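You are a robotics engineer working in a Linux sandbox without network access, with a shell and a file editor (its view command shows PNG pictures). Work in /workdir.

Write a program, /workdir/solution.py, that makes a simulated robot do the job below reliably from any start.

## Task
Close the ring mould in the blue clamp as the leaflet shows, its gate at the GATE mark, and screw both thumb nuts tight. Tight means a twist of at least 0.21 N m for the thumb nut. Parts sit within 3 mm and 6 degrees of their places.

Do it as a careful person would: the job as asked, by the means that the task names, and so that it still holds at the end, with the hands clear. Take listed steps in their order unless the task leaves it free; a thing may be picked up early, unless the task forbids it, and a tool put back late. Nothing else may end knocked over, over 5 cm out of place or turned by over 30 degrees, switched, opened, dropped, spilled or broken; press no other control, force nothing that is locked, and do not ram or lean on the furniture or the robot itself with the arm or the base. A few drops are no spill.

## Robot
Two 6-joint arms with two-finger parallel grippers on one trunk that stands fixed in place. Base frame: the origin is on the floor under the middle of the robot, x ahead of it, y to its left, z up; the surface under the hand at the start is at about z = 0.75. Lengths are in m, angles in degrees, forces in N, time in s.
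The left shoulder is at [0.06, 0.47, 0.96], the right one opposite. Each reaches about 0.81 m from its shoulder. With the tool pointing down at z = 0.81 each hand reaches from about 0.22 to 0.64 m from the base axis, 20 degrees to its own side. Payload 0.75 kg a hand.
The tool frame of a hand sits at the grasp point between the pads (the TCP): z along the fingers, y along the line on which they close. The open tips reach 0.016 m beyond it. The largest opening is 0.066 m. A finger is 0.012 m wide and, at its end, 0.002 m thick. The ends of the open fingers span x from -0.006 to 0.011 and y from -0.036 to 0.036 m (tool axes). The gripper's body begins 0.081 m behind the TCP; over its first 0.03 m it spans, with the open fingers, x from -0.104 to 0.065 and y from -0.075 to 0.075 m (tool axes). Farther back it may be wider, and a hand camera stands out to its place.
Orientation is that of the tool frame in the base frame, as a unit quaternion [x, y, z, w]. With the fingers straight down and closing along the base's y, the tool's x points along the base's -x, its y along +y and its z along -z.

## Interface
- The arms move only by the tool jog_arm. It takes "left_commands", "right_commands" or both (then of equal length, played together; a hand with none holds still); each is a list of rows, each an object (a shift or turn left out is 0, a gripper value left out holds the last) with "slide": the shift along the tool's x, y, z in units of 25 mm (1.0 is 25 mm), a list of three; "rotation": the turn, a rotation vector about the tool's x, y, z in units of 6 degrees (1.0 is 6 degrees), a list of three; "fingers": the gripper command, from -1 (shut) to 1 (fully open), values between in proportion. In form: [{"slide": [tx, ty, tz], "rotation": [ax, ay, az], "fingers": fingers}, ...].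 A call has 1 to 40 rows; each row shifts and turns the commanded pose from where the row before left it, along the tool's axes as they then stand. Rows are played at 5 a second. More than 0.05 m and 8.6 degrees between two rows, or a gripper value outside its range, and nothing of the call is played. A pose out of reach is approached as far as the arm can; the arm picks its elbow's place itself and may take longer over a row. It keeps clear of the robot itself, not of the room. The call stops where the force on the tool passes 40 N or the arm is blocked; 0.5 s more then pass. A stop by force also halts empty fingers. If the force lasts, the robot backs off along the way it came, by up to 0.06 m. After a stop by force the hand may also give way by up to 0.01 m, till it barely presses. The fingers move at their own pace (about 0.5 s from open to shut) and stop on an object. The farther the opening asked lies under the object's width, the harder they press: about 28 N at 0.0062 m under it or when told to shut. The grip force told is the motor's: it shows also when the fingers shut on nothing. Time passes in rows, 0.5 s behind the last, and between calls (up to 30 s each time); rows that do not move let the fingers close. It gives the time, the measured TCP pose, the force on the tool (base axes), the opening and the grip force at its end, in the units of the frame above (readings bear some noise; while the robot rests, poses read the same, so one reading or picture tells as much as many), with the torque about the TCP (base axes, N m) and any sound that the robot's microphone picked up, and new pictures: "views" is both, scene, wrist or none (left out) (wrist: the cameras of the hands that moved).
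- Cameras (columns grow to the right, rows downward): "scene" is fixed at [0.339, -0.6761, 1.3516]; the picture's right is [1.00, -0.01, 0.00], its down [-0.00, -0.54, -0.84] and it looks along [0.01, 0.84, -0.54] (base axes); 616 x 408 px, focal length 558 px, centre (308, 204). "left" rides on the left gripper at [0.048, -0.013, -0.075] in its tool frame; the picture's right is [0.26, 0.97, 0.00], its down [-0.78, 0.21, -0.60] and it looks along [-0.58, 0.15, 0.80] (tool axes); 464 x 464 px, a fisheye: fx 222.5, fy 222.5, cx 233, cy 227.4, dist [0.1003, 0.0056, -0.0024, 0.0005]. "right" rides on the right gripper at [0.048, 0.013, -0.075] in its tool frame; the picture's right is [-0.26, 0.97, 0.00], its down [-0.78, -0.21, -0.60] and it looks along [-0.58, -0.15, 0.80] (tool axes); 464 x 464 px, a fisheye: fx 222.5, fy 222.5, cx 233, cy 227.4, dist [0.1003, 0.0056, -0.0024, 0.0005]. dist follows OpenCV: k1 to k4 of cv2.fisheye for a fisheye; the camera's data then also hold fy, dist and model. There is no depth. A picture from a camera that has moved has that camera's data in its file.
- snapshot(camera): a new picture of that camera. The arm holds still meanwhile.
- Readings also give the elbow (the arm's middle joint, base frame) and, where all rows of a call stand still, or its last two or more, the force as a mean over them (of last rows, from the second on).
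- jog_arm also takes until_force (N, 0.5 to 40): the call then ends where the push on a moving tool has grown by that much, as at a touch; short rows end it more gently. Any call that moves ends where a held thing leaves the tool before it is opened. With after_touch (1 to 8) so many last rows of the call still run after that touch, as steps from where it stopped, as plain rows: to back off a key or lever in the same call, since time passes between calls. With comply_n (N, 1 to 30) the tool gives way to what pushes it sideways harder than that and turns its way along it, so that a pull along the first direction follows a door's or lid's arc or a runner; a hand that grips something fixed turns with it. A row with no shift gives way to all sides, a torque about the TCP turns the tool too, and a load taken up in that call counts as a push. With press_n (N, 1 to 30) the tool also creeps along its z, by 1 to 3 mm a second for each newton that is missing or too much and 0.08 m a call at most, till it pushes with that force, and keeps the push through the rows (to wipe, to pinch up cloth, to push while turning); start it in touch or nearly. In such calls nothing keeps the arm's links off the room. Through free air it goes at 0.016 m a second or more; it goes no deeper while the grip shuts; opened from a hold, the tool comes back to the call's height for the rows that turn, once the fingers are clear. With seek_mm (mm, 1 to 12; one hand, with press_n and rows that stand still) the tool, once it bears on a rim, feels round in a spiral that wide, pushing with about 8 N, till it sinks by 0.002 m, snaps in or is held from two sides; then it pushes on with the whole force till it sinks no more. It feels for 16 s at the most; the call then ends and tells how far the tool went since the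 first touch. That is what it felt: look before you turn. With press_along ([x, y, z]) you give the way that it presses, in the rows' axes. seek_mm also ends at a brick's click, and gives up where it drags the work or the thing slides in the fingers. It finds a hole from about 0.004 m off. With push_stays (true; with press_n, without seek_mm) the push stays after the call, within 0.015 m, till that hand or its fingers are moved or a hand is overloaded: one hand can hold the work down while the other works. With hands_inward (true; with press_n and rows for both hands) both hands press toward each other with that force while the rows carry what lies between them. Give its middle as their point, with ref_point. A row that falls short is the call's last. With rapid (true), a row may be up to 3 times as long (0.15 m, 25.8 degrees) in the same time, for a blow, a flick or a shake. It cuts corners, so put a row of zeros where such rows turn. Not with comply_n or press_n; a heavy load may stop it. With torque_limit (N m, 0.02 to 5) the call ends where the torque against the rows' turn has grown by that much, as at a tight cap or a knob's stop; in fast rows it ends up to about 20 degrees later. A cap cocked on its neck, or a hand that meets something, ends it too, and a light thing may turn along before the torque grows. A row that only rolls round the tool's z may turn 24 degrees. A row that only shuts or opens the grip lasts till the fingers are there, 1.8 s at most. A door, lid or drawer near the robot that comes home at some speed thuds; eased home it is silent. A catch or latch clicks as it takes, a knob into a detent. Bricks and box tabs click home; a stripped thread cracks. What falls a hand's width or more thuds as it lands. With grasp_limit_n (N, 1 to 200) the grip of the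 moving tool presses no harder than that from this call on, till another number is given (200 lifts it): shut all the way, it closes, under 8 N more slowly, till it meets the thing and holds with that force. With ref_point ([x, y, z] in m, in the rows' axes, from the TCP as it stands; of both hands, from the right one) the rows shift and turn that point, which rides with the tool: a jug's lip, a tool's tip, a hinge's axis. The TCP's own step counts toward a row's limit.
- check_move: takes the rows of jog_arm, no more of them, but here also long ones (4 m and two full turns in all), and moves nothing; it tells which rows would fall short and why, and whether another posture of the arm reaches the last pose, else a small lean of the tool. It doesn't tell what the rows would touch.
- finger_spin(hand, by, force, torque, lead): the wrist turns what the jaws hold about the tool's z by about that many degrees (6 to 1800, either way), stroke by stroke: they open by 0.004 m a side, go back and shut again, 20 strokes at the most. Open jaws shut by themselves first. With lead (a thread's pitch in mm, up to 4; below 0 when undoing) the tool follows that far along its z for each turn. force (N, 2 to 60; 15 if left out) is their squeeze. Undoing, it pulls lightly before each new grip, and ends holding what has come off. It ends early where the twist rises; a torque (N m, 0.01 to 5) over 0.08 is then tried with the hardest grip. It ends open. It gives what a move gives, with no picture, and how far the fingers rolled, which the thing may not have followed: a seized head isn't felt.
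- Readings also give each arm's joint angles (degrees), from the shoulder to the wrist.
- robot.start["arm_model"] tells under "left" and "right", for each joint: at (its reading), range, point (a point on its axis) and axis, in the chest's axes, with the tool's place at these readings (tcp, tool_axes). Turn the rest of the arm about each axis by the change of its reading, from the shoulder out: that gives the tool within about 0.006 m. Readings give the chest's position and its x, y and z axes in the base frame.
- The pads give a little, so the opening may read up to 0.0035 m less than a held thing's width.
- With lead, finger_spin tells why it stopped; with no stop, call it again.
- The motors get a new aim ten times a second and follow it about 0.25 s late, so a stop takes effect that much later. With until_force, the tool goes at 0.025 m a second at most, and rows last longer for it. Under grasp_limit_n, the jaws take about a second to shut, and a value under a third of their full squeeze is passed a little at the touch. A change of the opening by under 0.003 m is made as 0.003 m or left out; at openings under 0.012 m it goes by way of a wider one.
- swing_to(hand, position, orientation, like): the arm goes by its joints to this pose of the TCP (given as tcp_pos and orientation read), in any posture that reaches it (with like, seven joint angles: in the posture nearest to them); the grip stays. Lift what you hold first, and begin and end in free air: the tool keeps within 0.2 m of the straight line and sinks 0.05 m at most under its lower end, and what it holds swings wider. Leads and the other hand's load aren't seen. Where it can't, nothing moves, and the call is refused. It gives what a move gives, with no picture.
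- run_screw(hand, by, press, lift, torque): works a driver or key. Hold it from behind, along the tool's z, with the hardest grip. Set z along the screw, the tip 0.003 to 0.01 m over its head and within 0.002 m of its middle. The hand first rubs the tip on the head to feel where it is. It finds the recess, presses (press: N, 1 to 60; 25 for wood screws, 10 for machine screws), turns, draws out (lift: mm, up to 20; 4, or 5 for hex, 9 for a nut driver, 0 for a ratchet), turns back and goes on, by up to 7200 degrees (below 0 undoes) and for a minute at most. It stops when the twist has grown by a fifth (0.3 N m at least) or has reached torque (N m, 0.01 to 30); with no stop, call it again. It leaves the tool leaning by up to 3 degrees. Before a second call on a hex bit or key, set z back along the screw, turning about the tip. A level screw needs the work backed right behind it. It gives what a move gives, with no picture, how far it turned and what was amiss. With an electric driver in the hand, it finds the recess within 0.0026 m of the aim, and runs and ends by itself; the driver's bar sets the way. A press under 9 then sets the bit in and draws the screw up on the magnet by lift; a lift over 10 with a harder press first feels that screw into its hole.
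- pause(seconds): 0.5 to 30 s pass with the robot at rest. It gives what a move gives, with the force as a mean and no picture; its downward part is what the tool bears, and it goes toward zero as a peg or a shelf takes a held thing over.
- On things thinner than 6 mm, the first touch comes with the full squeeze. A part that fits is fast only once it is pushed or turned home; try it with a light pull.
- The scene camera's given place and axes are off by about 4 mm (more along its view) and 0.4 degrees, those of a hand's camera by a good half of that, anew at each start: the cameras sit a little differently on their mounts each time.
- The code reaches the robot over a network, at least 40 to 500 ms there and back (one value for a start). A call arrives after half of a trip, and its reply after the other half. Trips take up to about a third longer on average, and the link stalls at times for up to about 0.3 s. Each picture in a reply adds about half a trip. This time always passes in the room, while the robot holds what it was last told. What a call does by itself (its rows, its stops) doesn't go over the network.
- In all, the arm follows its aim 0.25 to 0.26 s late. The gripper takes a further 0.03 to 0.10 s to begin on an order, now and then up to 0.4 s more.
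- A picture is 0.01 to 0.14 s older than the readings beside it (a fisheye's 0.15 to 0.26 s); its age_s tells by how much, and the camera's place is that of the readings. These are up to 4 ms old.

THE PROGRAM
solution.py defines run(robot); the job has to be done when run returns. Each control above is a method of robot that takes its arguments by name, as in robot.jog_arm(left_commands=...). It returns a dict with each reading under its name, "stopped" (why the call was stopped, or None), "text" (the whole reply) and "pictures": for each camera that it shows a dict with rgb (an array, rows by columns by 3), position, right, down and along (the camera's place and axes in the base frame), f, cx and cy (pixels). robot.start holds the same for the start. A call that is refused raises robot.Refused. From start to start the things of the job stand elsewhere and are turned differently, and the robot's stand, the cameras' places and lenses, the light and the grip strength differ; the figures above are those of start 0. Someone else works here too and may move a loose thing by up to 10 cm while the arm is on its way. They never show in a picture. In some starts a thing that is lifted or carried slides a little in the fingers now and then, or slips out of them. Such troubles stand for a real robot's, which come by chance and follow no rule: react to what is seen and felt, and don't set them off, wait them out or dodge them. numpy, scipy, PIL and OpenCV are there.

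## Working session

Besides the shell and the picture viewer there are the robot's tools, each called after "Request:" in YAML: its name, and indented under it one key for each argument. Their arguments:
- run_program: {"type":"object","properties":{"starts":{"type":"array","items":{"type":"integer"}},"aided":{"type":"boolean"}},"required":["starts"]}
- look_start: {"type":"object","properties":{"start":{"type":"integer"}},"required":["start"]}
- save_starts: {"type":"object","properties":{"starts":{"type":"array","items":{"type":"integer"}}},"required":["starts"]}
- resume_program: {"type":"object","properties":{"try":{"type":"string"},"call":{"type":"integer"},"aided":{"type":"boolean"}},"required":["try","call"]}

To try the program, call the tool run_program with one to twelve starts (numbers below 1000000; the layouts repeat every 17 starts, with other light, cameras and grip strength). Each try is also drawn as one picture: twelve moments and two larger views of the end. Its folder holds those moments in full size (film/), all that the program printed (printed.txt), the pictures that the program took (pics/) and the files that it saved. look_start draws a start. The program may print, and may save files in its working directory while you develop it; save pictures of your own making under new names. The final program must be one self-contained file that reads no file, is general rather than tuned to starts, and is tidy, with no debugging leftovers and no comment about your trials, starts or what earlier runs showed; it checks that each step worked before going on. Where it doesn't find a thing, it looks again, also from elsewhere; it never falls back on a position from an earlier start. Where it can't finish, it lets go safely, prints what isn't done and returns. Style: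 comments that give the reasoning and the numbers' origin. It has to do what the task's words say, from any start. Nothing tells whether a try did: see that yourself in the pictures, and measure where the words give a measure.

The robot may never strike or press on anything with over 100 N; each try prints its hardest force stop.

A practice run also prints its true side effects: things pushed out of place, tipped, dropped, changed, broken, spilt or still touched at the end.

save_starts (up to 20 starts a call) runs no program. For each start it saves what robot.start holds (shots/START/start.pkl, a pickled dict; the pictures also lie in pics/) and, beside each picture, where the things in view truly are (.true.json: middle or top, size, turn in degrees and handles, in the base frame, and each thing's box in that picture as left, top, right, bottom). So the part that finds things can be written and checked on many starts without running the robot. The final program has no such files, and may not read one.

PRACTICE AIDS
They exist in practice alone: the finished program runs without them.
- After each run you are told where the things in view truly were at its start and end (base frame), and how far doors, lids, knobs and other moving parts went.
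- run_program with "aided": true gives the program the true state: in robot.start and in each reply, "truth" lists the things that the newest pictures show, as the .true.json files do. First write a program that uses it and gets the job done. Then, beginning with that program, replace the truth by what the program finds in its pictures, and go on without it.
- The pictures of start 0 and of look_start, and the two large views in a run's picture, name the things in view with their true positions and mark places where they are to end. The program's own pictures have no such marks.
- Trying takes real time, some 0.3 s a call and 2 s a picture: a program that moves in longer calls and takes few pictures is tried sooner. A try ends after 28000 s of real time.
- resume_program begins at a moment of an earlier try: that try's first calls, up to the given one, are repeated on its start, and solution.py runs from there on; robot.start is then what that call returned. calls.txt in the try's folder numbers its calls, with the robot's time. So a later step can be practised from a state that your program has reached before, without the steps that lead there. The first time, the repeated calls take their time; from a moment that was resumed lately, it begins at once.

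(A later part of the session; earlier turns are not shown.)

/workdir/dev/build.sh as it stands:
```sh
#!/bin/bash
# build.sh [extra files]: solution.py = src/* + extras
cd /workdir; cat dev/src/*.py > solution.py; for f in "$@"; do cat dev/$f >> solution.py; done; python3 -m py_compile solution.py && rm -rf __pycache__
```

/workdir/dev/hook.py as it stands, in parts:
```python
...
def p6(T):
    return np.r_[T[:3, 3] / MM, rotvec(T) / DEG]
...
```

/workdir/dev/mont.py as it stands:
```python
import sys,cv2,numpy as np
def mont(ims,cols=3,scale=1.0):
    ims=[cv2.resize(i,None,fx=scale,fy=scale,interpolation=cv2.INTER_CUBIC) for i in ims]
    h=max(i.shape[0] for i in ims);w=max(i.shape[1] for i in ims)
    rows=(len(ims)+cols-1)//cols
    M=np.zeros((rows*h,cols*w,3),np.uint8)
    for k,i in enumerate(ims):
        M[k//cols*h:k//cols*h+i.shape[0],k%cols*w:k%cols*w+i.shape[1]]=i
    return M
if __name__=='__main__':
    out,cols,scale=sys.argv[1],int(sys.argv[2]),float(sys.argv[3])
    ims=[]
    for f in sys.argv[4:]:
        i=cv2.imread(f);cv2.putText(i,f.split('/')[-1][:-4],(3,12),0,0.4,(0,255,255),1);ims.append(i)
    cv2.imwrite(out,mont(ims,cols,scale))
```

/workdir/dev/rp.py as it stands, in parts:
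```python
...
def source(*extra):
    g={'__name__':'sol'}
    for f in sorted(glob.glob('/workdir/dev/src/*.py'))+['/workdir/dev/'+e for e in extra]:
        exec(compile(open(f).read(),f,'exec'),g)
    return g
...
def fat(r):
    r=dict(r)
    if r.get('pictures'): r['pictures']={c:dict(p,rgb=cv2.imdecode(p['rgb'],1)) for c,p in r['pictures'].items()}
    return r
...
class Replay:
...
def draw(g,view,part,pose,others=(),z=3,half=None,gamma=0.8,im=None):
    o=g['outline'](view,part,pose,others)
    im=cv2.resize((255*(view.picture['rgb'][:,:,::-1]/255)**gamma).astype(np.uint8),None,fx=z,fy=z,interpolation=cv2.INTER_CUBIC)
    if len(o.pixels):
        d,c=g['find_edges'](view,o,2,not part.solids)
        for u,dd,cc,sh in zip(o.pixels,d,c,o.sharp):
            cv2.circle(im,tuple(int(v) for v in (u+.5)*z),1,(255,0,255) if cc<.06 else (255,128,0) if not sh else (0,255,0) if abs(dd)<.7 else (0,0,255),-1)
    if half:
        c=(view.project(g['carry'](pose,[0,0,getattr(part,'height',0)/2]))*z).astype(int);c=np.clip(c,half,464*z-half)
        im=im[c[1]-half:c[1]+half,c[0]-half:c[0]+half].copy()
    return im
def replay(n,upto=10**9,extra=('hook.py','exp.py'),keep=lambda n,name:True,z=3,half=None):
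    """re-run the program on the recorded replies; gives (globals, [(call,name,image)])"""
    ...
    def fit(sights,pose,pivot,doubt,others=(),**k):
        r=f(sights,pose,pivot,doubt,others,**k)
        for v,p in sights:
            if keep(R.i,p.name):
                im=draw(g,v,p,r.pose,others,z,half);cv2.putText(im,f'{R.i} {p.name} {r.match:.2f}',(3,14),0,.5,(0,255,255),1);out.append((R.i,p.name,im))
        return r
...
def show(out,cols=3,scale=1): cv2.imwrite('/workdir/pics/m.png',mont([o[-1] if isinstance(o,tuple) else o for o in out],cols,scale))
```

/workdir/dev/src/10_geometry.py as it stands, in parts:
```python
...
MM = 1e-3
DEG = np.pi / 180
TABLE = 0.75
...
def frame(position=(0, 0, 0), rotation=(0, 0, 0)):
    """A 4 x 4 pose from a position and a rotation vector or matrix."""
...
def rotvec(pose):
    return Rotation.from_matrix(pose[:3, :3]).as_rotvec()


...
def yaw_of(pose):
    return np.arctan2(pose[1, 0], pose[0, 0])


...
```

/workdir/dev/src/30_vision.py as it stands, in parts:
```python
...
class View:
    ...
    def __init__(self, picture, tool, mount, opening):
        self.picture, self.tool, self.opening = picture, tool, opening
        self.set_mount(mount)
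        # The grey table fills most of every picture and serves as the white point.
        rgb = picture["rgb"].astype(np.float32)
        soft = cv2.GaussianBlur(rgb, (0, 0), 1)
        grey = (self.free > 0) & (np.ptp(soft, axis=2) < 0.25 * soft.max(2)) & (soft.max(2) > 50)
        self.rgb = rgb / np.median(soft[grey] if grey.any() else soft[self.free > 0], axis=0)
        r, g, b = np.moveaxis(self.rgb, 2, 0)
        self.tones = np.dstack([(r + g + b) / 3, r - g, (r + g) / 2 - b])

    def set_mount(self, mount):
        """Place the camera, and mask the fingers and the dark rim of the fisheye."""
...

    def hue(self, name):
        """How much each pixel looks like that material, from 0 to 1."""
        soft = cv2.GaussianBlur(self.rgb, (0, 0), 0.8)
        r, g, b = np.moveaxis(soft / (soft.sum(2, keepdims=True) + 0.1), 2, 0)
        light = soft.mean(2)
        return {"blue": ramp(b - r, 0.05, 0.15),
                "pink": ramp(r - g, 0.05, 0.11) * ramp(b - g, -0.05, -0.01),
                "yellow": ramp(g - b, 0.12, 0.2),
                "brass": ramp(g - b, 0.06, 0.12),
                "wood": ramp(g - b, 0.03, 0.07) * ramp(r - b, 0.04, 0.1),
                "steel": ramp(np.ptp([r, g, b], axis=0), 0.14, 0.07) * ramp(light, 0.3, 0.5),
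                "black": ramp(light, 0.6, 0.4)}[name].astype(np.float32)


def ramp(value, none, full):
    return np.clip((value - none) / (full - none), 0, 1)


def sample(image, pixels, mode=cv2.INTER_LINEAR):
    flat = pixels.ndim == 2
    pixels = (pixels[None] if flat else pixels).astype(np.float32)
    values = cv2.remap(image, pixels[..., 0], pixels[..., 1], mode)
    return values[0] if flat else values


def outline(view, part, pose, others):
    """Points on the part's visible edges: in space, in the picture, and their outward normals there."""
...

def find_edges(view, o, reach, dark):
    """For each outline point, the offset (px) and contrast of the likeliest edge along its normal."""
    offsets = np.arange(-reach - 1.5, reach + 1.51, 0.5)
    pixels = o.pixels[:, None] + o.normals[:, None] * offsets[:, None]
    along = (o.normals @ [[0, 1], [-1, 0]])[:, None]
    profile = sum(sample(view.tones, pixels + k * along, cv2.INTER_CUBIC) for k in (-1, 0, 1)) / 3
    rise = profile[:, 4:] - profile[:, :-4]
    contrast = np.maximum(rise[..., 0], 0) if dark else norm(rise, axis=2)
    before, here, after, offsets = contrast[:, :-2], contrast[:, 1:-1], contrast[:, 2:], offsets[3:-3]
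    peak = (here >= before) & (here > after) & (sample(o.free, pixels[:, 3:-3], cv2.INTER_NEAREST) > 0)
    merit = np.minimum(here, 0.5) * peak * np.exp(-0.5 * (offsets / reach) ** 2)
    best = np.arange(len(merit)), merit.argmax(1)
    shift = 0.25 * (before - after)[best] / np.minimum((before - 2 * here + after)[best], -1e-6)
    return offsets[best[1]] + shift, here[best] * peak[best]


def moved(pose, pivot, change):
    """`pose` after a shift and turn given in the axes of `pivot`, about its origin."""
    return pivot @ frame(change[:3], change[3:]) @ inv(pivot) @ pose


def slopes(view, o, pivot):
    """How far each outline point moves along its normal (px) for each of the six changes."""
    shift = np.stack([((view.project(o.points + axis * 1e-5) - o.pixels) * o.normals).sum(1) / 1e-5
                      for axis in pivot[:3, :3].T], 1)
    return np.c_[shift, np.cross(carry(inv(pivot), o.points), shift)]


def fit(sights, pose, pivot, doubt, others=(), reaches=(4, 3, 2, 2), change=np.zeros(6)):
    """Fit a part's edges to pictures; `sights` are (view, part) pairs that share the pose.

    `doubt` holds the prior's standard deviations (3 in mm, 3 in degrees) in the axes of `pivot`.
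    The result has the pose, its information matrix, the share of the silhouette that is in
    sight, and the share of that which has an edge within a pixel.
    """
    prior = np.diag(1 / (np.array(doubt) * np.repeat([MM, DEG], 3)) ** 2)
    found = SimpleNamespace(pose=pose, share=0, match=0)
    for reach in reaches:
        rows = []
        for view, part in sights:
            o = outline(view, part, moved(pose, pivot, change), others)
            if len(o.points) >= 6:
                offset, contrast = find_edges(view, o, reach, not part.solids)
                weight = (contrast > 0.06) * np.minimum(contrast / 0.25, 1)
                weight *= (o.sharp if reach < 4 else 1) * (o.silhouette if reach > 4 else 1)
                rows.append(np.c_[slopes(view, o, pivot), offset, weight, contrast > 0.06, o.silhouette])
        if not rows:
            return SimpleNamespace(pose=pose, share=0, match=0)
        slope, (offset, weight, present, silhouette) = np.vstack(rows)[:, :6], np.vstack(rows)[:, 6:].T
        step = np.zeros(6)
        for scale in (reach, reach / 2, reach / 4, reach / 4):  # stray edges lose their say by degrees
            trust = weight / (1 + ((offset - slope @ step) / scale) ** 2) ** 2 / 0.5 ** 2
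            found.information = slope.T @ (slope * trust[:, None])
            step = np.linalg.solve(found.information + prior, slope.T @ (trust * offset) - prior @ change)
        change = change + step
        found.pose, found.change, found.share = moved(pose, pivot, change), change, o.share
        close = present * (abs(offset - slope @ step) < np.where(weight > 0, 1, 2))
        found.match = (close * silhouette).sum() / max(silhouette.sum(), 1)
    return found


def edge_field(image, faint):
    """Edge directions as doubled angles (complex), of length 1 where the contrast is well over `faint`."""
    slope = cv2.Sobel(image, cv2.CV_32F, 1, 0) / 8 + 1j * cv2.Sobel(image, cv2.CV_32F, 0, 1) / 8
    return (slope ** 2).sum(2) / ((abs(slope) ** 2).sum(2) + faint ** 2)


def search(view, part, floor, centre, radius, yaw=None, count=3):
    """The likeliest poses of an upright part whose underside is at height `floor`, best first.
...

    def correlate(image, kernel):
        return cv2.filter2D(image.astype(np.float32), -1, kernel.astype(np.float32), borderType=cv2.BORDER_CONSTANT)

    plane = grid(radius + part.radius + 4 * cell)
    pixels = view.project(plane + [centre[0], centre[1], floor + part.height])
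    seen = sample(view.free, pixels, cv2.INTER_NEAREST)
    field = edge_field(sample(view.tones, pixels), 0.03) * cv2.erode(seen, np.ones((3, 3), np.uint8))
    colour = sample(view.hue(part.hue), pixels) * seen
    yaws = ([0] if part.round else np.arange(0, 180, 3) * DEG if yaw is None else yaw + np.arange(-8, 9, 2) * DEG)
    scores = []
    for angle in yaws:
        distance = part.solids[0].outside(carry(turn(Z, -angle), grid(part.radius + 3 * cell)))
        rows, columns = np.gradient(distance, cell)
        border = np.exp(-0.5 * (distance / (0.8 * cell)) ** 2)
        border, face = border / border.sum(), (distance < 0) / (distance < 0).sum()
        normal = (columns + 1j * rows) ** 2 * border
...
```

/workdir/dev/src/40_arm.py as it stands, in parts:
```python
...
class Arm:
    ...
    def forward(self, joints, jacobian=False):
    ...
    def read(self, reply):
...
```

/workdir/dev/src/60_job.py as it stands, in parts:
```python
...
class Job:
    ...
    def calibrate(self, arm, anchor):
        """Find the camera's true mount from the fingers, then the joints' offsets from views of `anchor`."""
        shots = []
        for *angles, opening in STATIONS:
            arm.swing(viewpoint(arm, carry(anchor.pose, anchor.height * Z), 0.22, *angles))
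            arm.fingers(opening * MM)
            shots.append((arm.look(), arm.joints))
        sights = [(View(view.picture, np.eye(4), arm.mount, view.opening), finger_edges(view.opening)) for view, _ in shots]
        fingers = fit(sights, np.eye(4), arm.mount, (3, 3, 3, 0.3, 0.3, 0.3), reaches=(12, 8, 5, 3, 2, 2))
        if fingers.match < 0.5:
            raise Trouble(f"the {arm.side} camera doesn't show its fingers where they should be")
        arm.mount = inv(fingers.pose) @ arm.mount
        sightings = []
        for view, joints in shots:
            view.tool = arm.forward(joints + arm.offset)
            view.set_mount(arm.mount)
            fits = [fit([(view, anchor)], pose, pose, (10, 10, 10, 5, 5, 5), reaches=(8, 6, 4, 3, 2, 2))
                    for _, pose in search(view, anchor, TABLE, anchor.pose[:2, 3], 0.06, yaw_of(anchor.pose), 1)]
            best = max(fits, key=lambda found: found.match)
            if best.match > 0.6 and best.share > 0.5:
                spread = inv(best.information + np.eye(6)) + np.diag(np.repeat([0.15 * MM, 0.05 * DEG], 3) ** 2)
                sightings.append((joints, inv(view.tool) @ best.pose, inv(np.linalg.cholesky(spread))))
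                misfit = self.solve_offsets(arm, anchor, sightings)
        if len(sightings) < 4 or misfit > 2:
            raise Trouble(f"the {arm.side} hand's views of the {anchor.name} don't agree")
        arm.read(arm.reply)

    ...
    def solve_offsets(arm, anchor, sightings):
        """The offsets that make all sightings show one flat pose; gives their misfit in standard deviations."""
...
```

View /workdir/pics/m.png

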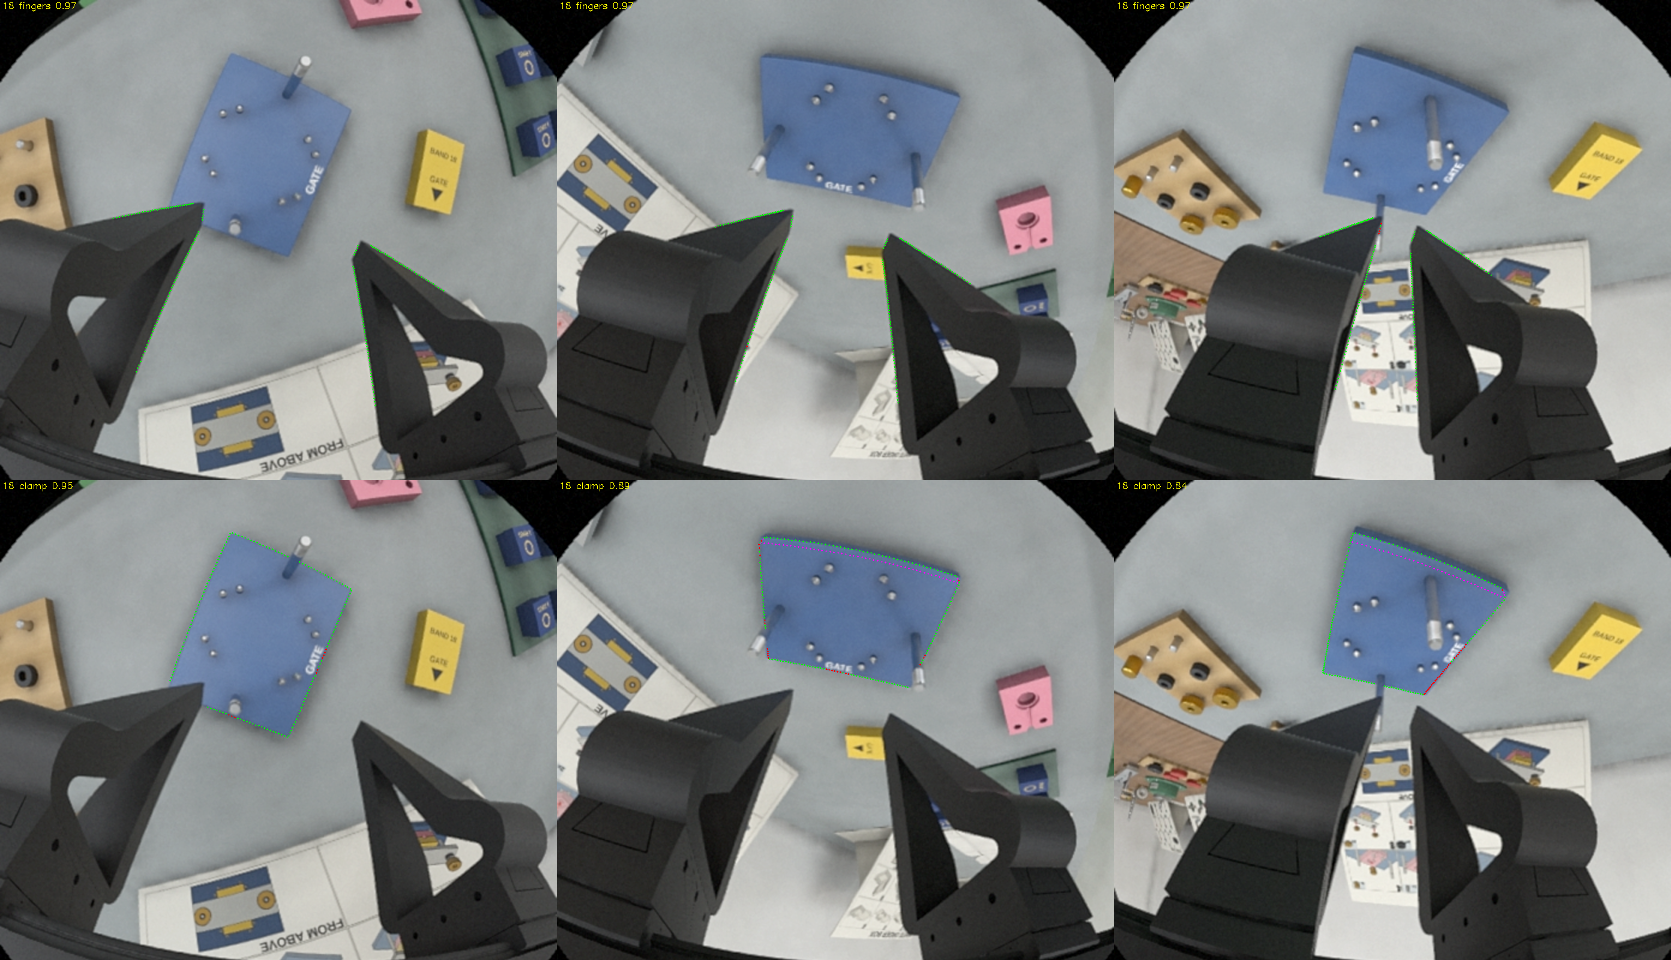

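```bash
cd /workdir; python3 - <<'E'
s=open('dev/src/30_vision.py').read()
a=s.index("def find_edges");b=s.index("def moved")
s=s[:a]+'''def find_edges(view, o, reach, dark):
    """All edges within `reach` px along each outline point's normal: their offsets, and a merit of 0 to 1."""
    offsets = np.arange(-reach - 1.5, reach + 1.51, 0.5)
    pixels = o.pixels[:, None] + o.normals[:, None] * offsets[:, None]
    along = (o.normals @ [[0, 1], [-1, 0]])[:, None]
    profile = sum(sample(view.tones, pixels + k * along, cv2.INTER_CUBIC) for k in (-1, 0, 1)) / 3
    rise = profile[:, 4:] - profile[:, :-4]
    contrast = np.maximum(rise[..., 0], 0) if dark else norm(rise, axis=2)
    before, here, after = contrast[:, :-2], contrast[:, 1:-1], contrast[:, 2:]
    peak = (here >= before) & (here > after) & (sample(o.free, pixels[:, 3:-3], cv2.INTER_NEAREST) > 0)
    shift = np.clip(0.25 * (before - after) / np.minimum(before - 2 * here + after, -1e-6), -0.25, 0.25)
    return offsets[3:-3] + shift, peak * ramp(here, 0.04, 0.2)  # grain alone makes contrasts of up to 0.04


'''+s[b:]
a=s.index("    found = SimpleNamespace(pose=pose, share=0, match=0)\n    for reach");b=s.index("def edge_field")
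s=s[:a]+'''    for reach in reaches:
        outlines = [(view, part, outline(view, part, moved(pose, pivot, change), others)) for view, part in sights]
        if min(len(o.points) for _, _, o in outlines) < 6:
            return SimpleNamespace(pose=pose, share=0, match=0)
        slope, offset, merit, silhouette, sharp = map(np.concatenate, zip(*[
            (slopes(view, o, pivot), *find_edges(view, o, reach, not part.solids), o.silhouette, o.sharp)
            for view, part, o in outlines]))
        step = np.zeros(6)
        for scale in reach * np.array([1, 0.7, 0.5, 0.5, 0.35, 0.35]):  # stray edges lose their say by degrees
            miss = offset - (slope @ step)[:, None]
            trust = merit / (1 + (miss / scale) ** 2) ** 2 * (sharp if reach < 4 else silhouette)[:, None]
            trust /= np.maximum(trust.sum(1, keepdims=True), 1) * 0.5 ** 2  # an edge is good to half a pixel
            information = slope.T @ (slope * trust.sum(1)[:, None])
            step = np.linalg.solve(information + prior, slope.T @ (trust * offset).sum(1) - prior @ change)
        change = change + step
    close = ((merit > 0.1) & (abs(miss) < np.where(sharp, 1, 2)[:, None])).any(1)
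    return SimpleNamespace(pose=moved(pose, pivot, change), change=change, information=information,
                           share=outlines[0][2].share, match=(close & silhouette).sum() / max(silhouette.sum(), 1))


'''+s[b:]
open('dev/src/30_vision.py','w').write(s)
s=open('dev/rp.py').read()
s=s.replace("d,c=g['find_edges'](view,o,2,not part.solids)","d,c=g['find_edges'](view,o,2,not part.solids);d=np.where(c>.1,abs(d),9).min(1);c=(d<9)*1.")
open('dev/rp.py','w').write(s)
s=open('dev/src/60_job.py').read()
s=s.replace("(3, 3, 3, 0.3, 0.3, 0.3), reaches=(12, 8, 5, 3, 2, 2)","(3, 3, 6, 0.3, 0.3, 0.3), reaches=(20, 12, 8, 5, 3, 2, 2)")
open('dev/src/60_job.py','w').write(s)
E
python3 - <<'E'
import sys;sys.path.insert(0,'dev')
from rp import *
g,out=replay('010',z=2)
show([o[2][:600,150:750] for o in out[5:]],3,0.9)
E
head -20 /tmp/rp/dev.log | tail -15
```

```text
Traceback (most recent call last):
  File "/workdir/dev/hook.py", line 57, in dev_run
    body(rec)
    ~~~~^^^^^
  File "/workdir/dev/exp.py", line 10, in body
    job.calibrate(L, P.clamp)
    ~~~~~~~~~~~~~^^^^^^^^^^^^
  File "/workdir/dev/hook.py", line 34, in g
    r = f(*a, **k); say(name, *show(r, *a, **k)); return r
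  File "/workdir/dev/src/60_job.py", line 82, in calibrate
    raise Trouble(f"the {arm.side} hand's views of the {anchor.name} don't agree")
sol.Trouble: the left hand's views of the clamp don't agree

[18]   fit fingers share 1.00 match 0.97 [ 1.12 -0.18  9.18 -0.3  -0.12 -0.2 ]
[18]   fit clamp share 0.90 match 0.99 [ 1.07 -0.2   0.09  2.99  2.26 -0.66]
[18] solve 1 0.26 [ 0.    0.24  0.17  3.01  1.4  -0.8 ]
[18]   fit clamp share 0.90 match 0.95 [ 0.99 -5.79 -4.28  5.66  1.51 -1.11]
[18] solve 2 4.64 [-0.   -0.32  1.03  5.77  0.02  7.02]
[18]   fit clamp share 0.98 match 1.00 [-0.31  0.7   1.58 -1.77 -0.05 -0.01]
[18] solve 3 6.67 [-0.    0.21  0.17  4.78  0.93  4.82]
[18]   fit clamp share 0.98 match 0.99 [-3.95  1.89 -2.45  0.44 -0.95 -0.19]
[18] solve 4 6.41 [-0.    0.11  0.3   4.93  0.82  4.95]
[18]   fit clamp share 0.86 match 0.99 [-0.19  0.01 -0.33 -0.45  0.24 -0.14]
[18] solve 5 5.83 [0.   0.09 0.33 4.94 0.82 5.03]
[18] Traceback (most recent call last):
  File "/workdir/dev/hook.py", line 57, in dev_run
    body(rec)
    ~~~~^^^^^
```

```bash
cd /workdir; cat > /tmp/a.py <<'E'
import sys;sys.path.insert(0,'/workdir/dev')
from rp import *
os.chdir('/tmp/rp');g=source('hook.py','exp.py');globals().update({k:v for k,v in g.items() if k[0]!='_'})
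S=[];so=Job.solve_offsets
Job.solve_offsets=staticmethod(lambda arm,an,s:(S.append((arm,an,list(s))),so(arm,an,s))[1])
R=Replay(sys.argv[1])
try: g['run'](R)
except End: pass
arm,an,s=S[-1]
for r in R.log:
    if r[2].get('pictures',{}).get('left'): p=r[2]['pictures']['left'];print({k:v for k,v in p.items() if k!='rgb'})
for q,seen,w in s:
    gap=inv(an.pose)@arm.forward(q+arm.offset)@seen;print(q/DEG,p6(gap),np.sqrt(np.diag(inv(w.T@w)))/np.repeat([MM,DEG],3))
def res(v):
    pose=frame([*v[6:8],TABLE+v[15]],Z*v[8]);M=frame(v[9:12],v[12:15])
    G=[(w,inv(pose)@arm.forward(q+v[:6])@M@seen) for q,seen,w in s]
    return np.concatenate([w@np.r_[G_[:3,3],rotvec(G_)] for w,G_ in G]+[v[:6]/(np.array([.3,1,1,4,4,4])*DEG),v[9:15]/np.repeat([10*MM,1*DEG],3),v[15:]/.001])
o=least_squares(res,np.r_[arm.offset,an.pose[:2,3],yaw_of(an.pose),np.zeros(7)]);print(np.std(o.fun),o.x[:6]/DEG,o.x[9:12]/MM,o.x[12:15]/DEG,o.x[15]/MM,o.x[6:8]/MM)
E
python3 /tmp/a.py 010 2>&1 | tail -11 | cut -c1-330
```

```text
{'position': array([0.46, 0.19, 0.98]), 'right': array([0.33, 0.94, 0.09]), 'down': array([ 0.89, -0.34,  0.31]), 'along': array([ 0.32, -0.03, -0.95]), 'f': 222.5, 'cx': 233.0, 'cy': 227.4, 'fy': 222.5, 'dist': array([ 0.1 ,  0.01, -0.  ,  0.  ]), 'model': 'fisheye', 'age_s': 0.201}
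{'position': array([0.36, 0.16, 0.96]), 'right': array([-0.83,  0.52, -0.19]), 'down': array([0.21, 0.61, 0.77]), 'along': array([ 0.52,  0.6 , -0.61]), 'f': 222.5, 'cx': 233.0, 'cy': 227.4, 'fy': 222.5, 'dist': array([ 0.1 ,  0.01, -0.  ,  0.  ]), 'model': 'fisheye', 'age_s': 0.215}
{'position': array([0.31, 0.29, 0.93]), 'right': array([ 0.35,  0.93, -0.14]), 'down': array([ 0.39, -0.01,  0.92]), 'along': array([ 0.85, -0.38, -0.37]), 'f': 222.5, 'cx': 233.0, 'cy': 227.4, 'fy': 222.5, 'dist': array([ 0.1 ,  0.01, -0.  ,  0.  ]), 'model': 'fisheye', 'age_s': 0.195}
{'position': array([0.41, 0.34, 0.94]), 'right': array([ 0.98, -0.07,  0.2 ]), 'down': array([-0.21, -0.49,  0.84]), 'along': array([ 0.04, -0.87, -0.5 ]), 'f': 222.5, 'cx': 233.0, 'cy': 227.4, 'fy': 222.5, 'dist': array([ 0.1 ,  0.01, -0.  ,  0.  ]), 'model': 'fisheye', 'age_s': 0.189}
{'position': array([0.46, 0.2 , 0.98]), 'right': array([ 0.37, -0.92, -0.1 ]), 'down': array([-0.8 , -0.37,  0.47]), 'along': array([-0.47, -0.1 , -0.88]), 'f': 222.5, 'cx': 233.0, 'cy': 227.4, 'fy': 222.5, 'dist': array([ 0.1 ,  0.01, -0.  ,  0.  ]), 'model': 'fisheye', 'age_s': 0.19}
[-33.57  63.26  29.73   0.08 105.92   0.04] [ 0.09  0.09  0.34  0.09  0.21 -0.  ] [0.18 0.16 0.24 0.36 0.28 0.09]
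[ -45.24   27.62   90.77   20.41   56.01 -100.31] [ 0.13 -2.03 -0.91  3.43  0.1  -0.04] [0.18 0.18 0.26 0.16 0.28 0.13]
[-33.99  11.   120.97   0.44  15.61  -0.98] [ 0.35  1.4   0.57 -0.11 -0.07  0.1 ] [0.21 0.17 0.23 0.17 0.11 0.08]
[-21.1   19.43 105.75 -29.11  40.96 110.17] [-1.91  1.03 -2.48  0.2  -0.93 -0.07] [0.27 0.42 0.54 0.28 0.27 0.17]
[-41.81  35.03  76.98  10.66  69.57 127.65] [-0.12  0.01 -0.23 -0.44  0.22 -0.1 ] [0.17 0.16 0.25 0.5  0.3  0.09]
4.078744577577096 [ 0.    1.78 -1.41  5.    1.66  5.02] [ 3.08 -1.47 -7.19] [-0.42 -1.13  0.31] 1.2213629176705456 [442.89 229.04]
```

View /workdir/pics/m.png

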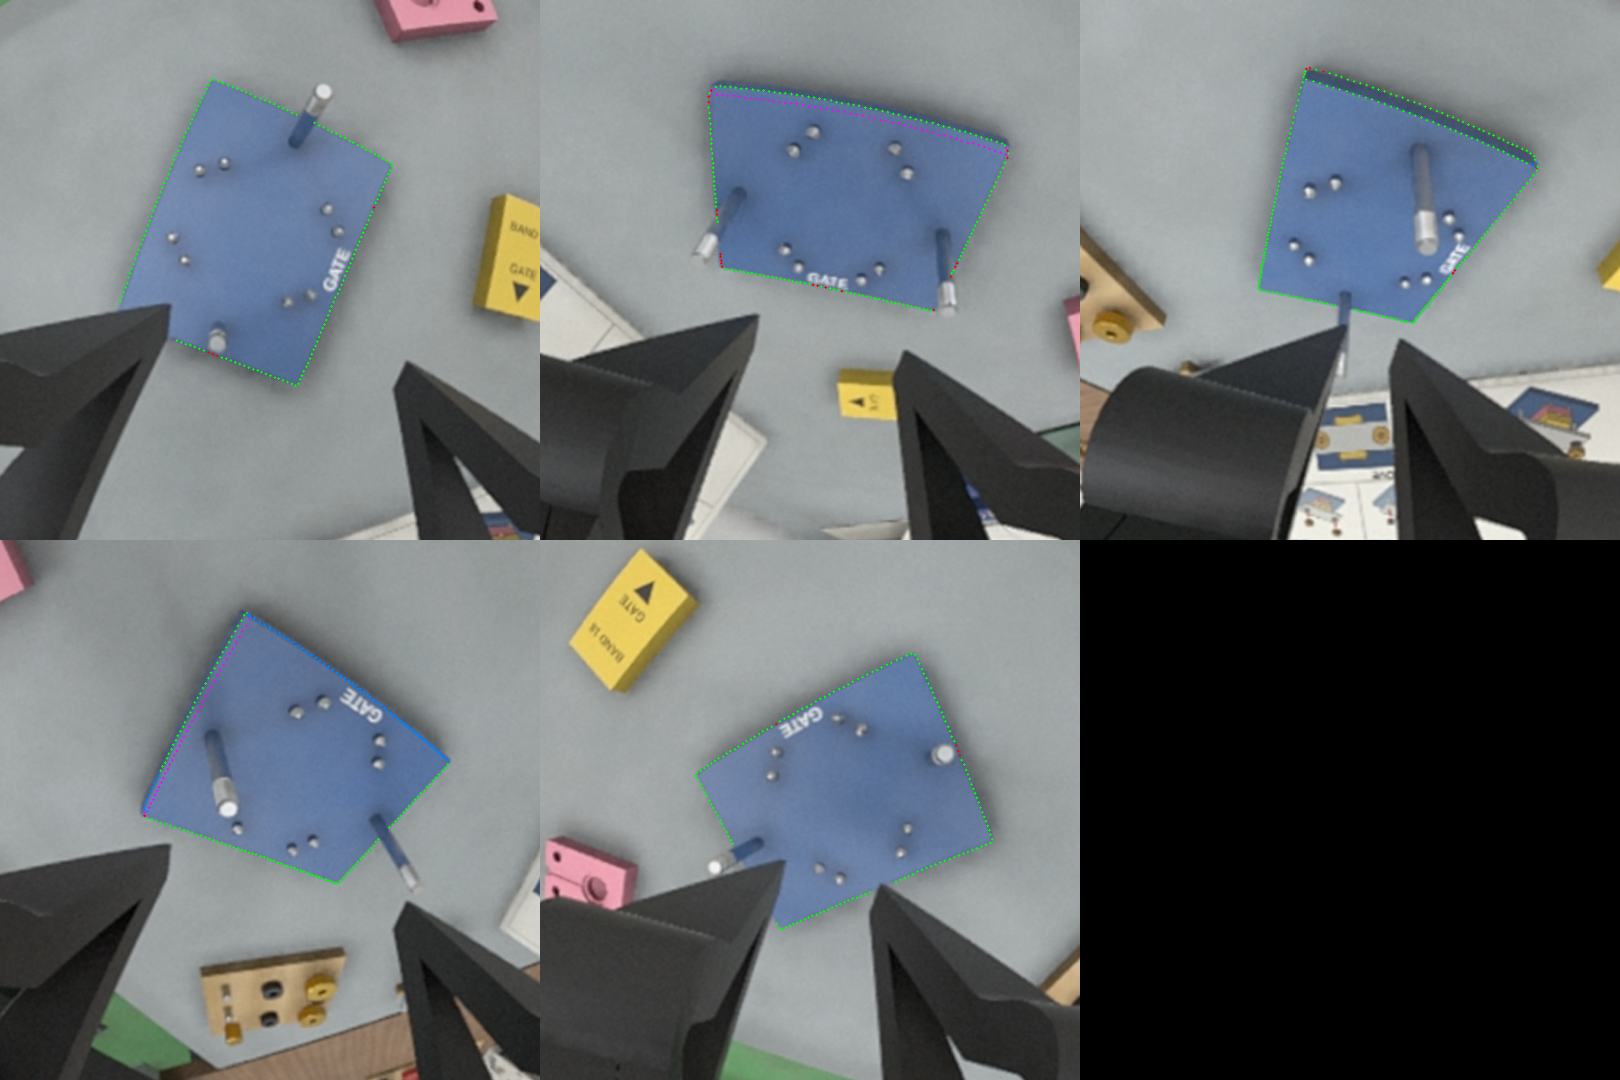

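```bash
cd /workdir; python3 - <<'E'
s=open('dev/src/30_vision.py').read()
s=s.replace('''def find_edges(view, o, reach, dark):''','''def find_edges(view, o, reach, hue):''')
s=s.replace('''    rise = profile[:, 4:] - profile[:, :-4]
    contrast = np.maximum(rise[..., 0], 0) if dark else norm(rise, axis=2)
''','''    contrast = norm(profile[:, 4:] - profile[:, :-4], axis=2)
''')
s=s.replace('''    return offsets[3:-3] + shift, peak * ramp(here, 0.04, 0.2)  # grain alone makes contrasts of up to 0.04
''','''    merit = peak * ramp(here, 0.04, 0.2)  # grain alone makes contrasts of up to 0.04
    if hue not in ("steel", "brass"):  # bare metal mirrors what is around it; other colours end at the silhouette
        inside, outside = (sample(view.hue(hue), pixels[:, 3:-3] + k * o.normals[:, None]) for k in (-2, 2.5))
        merit *= np.where(o.silhouette[:, None], 0.08 + 0.92 * ramp(inside - outside, 0, 0.6), 1)
    return offsets[3:-3] + shift, merit
''')
s=s.replace("find_edges(view, o, reach, not part.solids)","find_edges(view, o, reach, part.hue)")
s=s.replace("* (sharp if reach < 4 else silhouette)[:, None]","* (silhouette | (reach < 4))[:, None]")
s=s.replace("""            trust /= np.maximum(trust.sum(1, keepdims=True), 1) * 0.5 ** 2  # an edge is good to half a pixel
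""","""            # An edge is good to half a pixel, two that have merged to a pixel and a half.
            trust /= np.maximum(trust.sum(1, keepdims=True), 1) * np.where(sharp, 0.5, 1.5)[:, None] ** 2
""")
s=s.replace("(merit > 0.1) &","(merit > 0.05) &")
a=s.index("    def hue(self");b=s.index("def ramp")
s=s[:a]+'''    def hue(self, name):
        """How much each pixel looks like that material, from 0 to 1."""
        if not self.hues:
            soft = cv2.GaussianBlur(self.rgb, (0, 0), 0.8)
            r, g, b = np.moveaxis(soft / (soft.sum(2, keepdims=True) + 0.1), 2, 0)
            light = soft.mean(2)
            self.hues = {"blue": ramp(b - r, 0.05, 0.15),
                         "pink": ramp(r - g, 0.05, 0.11) * ramp(b - g, -0.05, -0.01),
                         "yellow": ramp(g - b, 0.12, 0.2),
                         "brass": ramp(g - b, 0.06, 0.12),
                         "wood": ramp(g - b, 0.03, 0.07) * ramp(r - b, 0.04, 0.1),
                         "steel": ramp(np.ptp([r, g, b], axis=0), 0.14, 0.07) * ramp(light, 0.3, 0.5),
                         "black": ramp(light, 0.6, 0.4)}
        return self.hues[name]


'''+s[b:]
s=s.replace("self.picture, self.tool, self.opening = picture, tool, opening","self.picture, self.tool, self.opening, self.hues = picture, tool, opening, {}")
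open('dev/src/30_vision.py','w').write(s)
s=open('dev/rp.py').read()
s=s.replace("not part.solids)","part.hue)").replace("c>.1,","c>.05,")
open('dev/rp.py','w').write(s)
s=open('dev/src/60_job.py').read()
a=s.index("        sightings = []\n");b=s.index("        if len(sightings) < 4")
s=s[:a]+'''        sightings = {}
        for second, (number, (view, joints)) in itertools.product((False, True), enumerate(shots)):
            # The second round starts from the first one's result, and so can't slip onto a wrong edge.
            view.tool = arm.forward(joints + arm.offset)
            view.set_mount(arm.mount)
            pose = anchor.pose if second else search(view, anchor, TABLE, anchor.pose[:2, 3], 0.06, yaw_of(anchor.pose))[0][1]
            found = fit([(view, anchor)], pose, pose, (10, 10, 10, 5, 5, 5), reaches=(8, 6, 4, 3, 2, 2)[2 * second:])
            if found.match > 0.6 and found.share > 0.5:
                spread = inv(found.information + np.eye(6)) + np.diag(np.repeat([0.15 * MM, 0.05 * DEG], 3) ** 2)
                sightings[number] = joints, inv(view.tool) @ found.pose, inv(np.linalg.cholesky(spread))
                misfit = self.solve_offsets(arm, anchor, sightings.values())
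'''+s[b:]
open('dev/src/60_job.py','w').write(s)
E
python3 /tmp/a.py 010 2>&1 | tail -6 | cut -c1-330; grep -E "fit|solve" /tmp/rp/dev.log | head -22
```

```text
[-33.57  63.26  29.73   0.08 105.92   0.04] [ 0.07  0.09  0.73  0.27  0.14 -0.11] [0.18 0.16 0.24 0.36 0.28 0.09]
[ -45.24   27.62   90.77   20.41   56.01 -100.31] [ 0.15  0.12  0.13  0.61  0.09 -0.04] [0.17 0.17 0.22 0.13 0.24 0.1 ]
[-33.99  11.   120.97   0.44  15.61  -0.98] [ 0.05  0.47  0.42  0.14 -0.15  0.08] [0.2  0.16 0.24 0.17 0.11 0.08]
[-21.1   19.43 105.75 -29.11  40.96 110.17] [-0.09 -0.18 -0.23  0.07 -0.22  0.25] [0.22 0.21 0.31 0.23 0.16 0.11]
[-41.81  35.03  76.98  10.66  69.57 127.65] [-0.1  -0.26 -0.19 -0.33  0.17 -0.11] [0.17 0.16 0.25 0.5  0.3  0.09]
0.790137965544255 [ 0.    0.51 -0.33  4.81  1.37  4.75] [ 0.73 -0.16 -1.8 ] [-0.07 -0.37  0.3 ] 1.5424975576985969 [440.93 229.8 ]
[18]   fit fingers share 1.00 match 0.97 [ 1.12 -0.18  9.17 -0.3  -0.11 -0.2 ]
[18]   fit clamp share 0.90 match 0.99 [ 1.07 -0.19  0.08  3.    2.27 -0.65]
[18] solve 1 0.26 [-0.    0.24  0.17  3.02  1.41 -0.8 ]
[18]   fit clamp share 0.91 match 0.98 [ 1.05 -3.08 -3.13  2.7   1.57 -1.11]
[18] solve 2 0.91 [0.   0.18 0.24 5.02 0.99 5.3 ]
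[18]   fit clamp share 0.98 match 1.00 [-1.48 -0.24 -0.1  -0.26 -0.31  0.11]
[18] solve 3 1.32 [0.   0.21 0.15 4.79 0.99 4.82]
[18]   fit clamp share 0.98 match 0.94 [-1.43  0.8  -0.55  0.03 -0.22  0.28]
[18] solve 4 1.46 [-0.    0.18  0.14  4.76  1.05  4.79]
[18]   fit clamp share 0.86 match 0.99 [-0.14 -0.36 -0.25 -0.35  0.21 -0.15]
[18] solve 5 1.43 [-0.    0.16  0.16  4.75  1.06  4.86]
[18]   fit clamp share 0.90 match 0.99 [ 0.07  0.09  0.74  0.28  0.14 -0.12]
[18] solve 5 1.43 [0.   0.16 0.16 4.75 1.06 4.85]
[18]   fit clamp share 0.91 match 0.98 [ 0.16  0.11  0.13  0.61  0.09 -0.04]
[18] solve 5 1.43 [0.   0.16 0.16 4.75 1.06 4.85]
[18]   fit clamp share 0.98 match 1.00 [ 0.05  0.47  0.42  0.14 -0.15  0.08]
[18] solve 5 1.43 [-0.    0.16  0.16  4.75  1.06  4.85]
[18]   fit clamp share 0.98 match 0.95 [-0.1  -0.18 -0.23  0.07 -0.22  0.25]
[18] solve 5 1.43 [-0.    0.16  0.16  4.75  1.06  4.85]
[18]   fit clamp share 0.86 match 0.99 [-0.1  -0.26 -0.19 -0.33  0.17 -0.11]
[18] solve 5 1.43 [0.   0.16 0.16 4.75 1.06 4.85]
```

```bash
cd /workdir; dev/build.sh hook.py exp.py
```

```text
(no output)
```

Request:
run_program:
  starts: [6]
  aided: true

```text
start 6: the program ran to its end; ended at 48 s after 22 calls; force stops 0; side effects: none; picture: runs/011_start6/film.png
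truly, at the start (base frame, m): mould clamp middle [0.439, 0.217, 0.788], turned 132.0 degrees; pink mould half middle [0.339, 0.385, 0.758], turned 176.0 degrees; brass core middle [0.308, -0.032, 0.772], turned -108.0 degrees; yellow mould half middle [0.517, 0.371, 0.758], turned 55.0 degrees; pressure plate middle [0.524, -0.06, 0.766], turned -96.0 degrees; locating pin middle [0.33, 0.045, 0.766], turned -108.0 degrees; spacer middle [0.367, 0.022, 0.767], turned -108.0 degrees; locating pin middle [0.317, 0.007, 0.766], turned -108.0 degrees; spacer middle [0.348, -0.035, 0.767], turned -108.0 degrees; thumb nut middle [0.409, 0.008, 0.77], turned -108.0 degrees; thumb nut middle [0.39, -0.049, 0.77], turned -108.0 degrees; fittings board middle [0.36, -0.007, 0.756], turned -108.0 degrees; plate rest middle [0.524, -0.06, 0.756], turned -96.0 degrees; ring case middle [0.44, 0.535, 0.769], turned -89.0 degrees; ring case middle [0.355, 0.535, 0.769], turned -94.0 degrees; ring case middle [0.525, 0.535, 0.769], turned -86.0 degrees
truly, at the end (base frame, m): mould clamp middle [0.439, 0.217, 0.788], turned 132.0 degrees; pink mould half middle [0.434, 0.416, 0.758], turned -180.0 degrees; brass core middle [0.308, -0.032, 0.772], turned -108.0 degrees; yellow mould half middle [0.517, 0.371, 0.758], turned 55.0 degrees; pressure plate middle [0.524, -0.06, 0.766], turned -96.0 degrees; locating pin middle [0.33, 0.045, 0.766], turned -108.0 degrees; spacer middle [0.367, 0.022, 0.767], turned -108.0 degrees; locating pin middle [0.317, 0.007, 0.766], turned -108.0 degrees; spacer middle [0.348, -0.035, 0.767], turned -108.0 degrees; thumb nut middle [0.409, 0.008, 0.77], turned -108.0 degrees; thumb nut middle [0.39, -0.049, 0.77], turned -108.0 degrees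; ring case middle [0.44, 0.535, 0.769], turned -89.0 degrees; pad middle [0.44, 0.575, 0.753], turned -90.0 degrees; ring case middle [0.525, 0.535, 0.769], turned -86.0 degrees; counterweight middle [0.525, -0.481, 0.767], turned -90.0 degrees; counterweight middle [0.525, -0.549, 0.767], turned -90.0 degrees
Traceback (most recent call last):
  File "solution.py", line 963, in dev_run
    body(rec)
    ~~~~^^^^^
  File "solution.py", line 988, in body
    step(P.pink, P.clamp, frame(12 * MM * Z), 8)
    ~~~~^^^^^^^^^^^^^^^^^^^^^^^^^^^^^^^^^^^^^^^^
  File "solution.py", line 982, in step
    job.take(plan, part)
    ~~~~~~~~^^^^^^^^^^^^
  File "solution.py", line 849, in take
    raise Trouble(f"the {part.name} isn't where it was seen")
<run_path>.Trouble: the pink half isn't where it was seen
```

```bash
cd /workdir; d=$(ls -dt runs/*/ | head -1); sed -n '27,85p' $d/dev.log | cut -c1-135
```

```text
[18] calibrate left [0.   0.24 0.05 4.8  1.03 4.81] [441.01 229.92 750.     0.     0.   132.7 ] [ 52.52 -14.53 -81.4 ]
[18] ===== pink half
[18] plan 2.4313978946351957 [ -0.89  28.4  123.91 -42.06  33.31 120.63]
[20] line l err [ 0.22  1.35  0.04  0.24  0.06 -0.49] F None bias [ 0.08 -0.23  0.47  0.93 -0.3  -0.57]
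[21] fingers 66.0 -> 66.0
[22]   fit pink half share 1.00 match 0.00 [0. 0. 0. 0. 0. 0.]
[22]   fit pink half share 1.00 match 0.00 [0. 0. 0. 0. 0. 0.]
[22] Traceback (most recent call last):
  File "solution.py", line 963, in dev_run
    body(rec)
    ~~~~^^^^^
  File "solution.py", line 988, in body
    step(P.pink, P.clamp, frame(12 * MM * Z), 8)
    ~~~~^^^^^^^^^^^^^^^^^^^^^^^^^^^^^^^^^^^^^^^^
  File "solution.py", line 982, in step
    job.take(plan, part)
    ~~~~~~~~^^^^^^^^^^^^
  File "solution.py", line 849, in take
    raise Trouble(f"the {part.name} isn't where it was seen")
<run_path>.Trouble: the pink half isn't where it was seen

[22] cpu 1.8468347600000001
```

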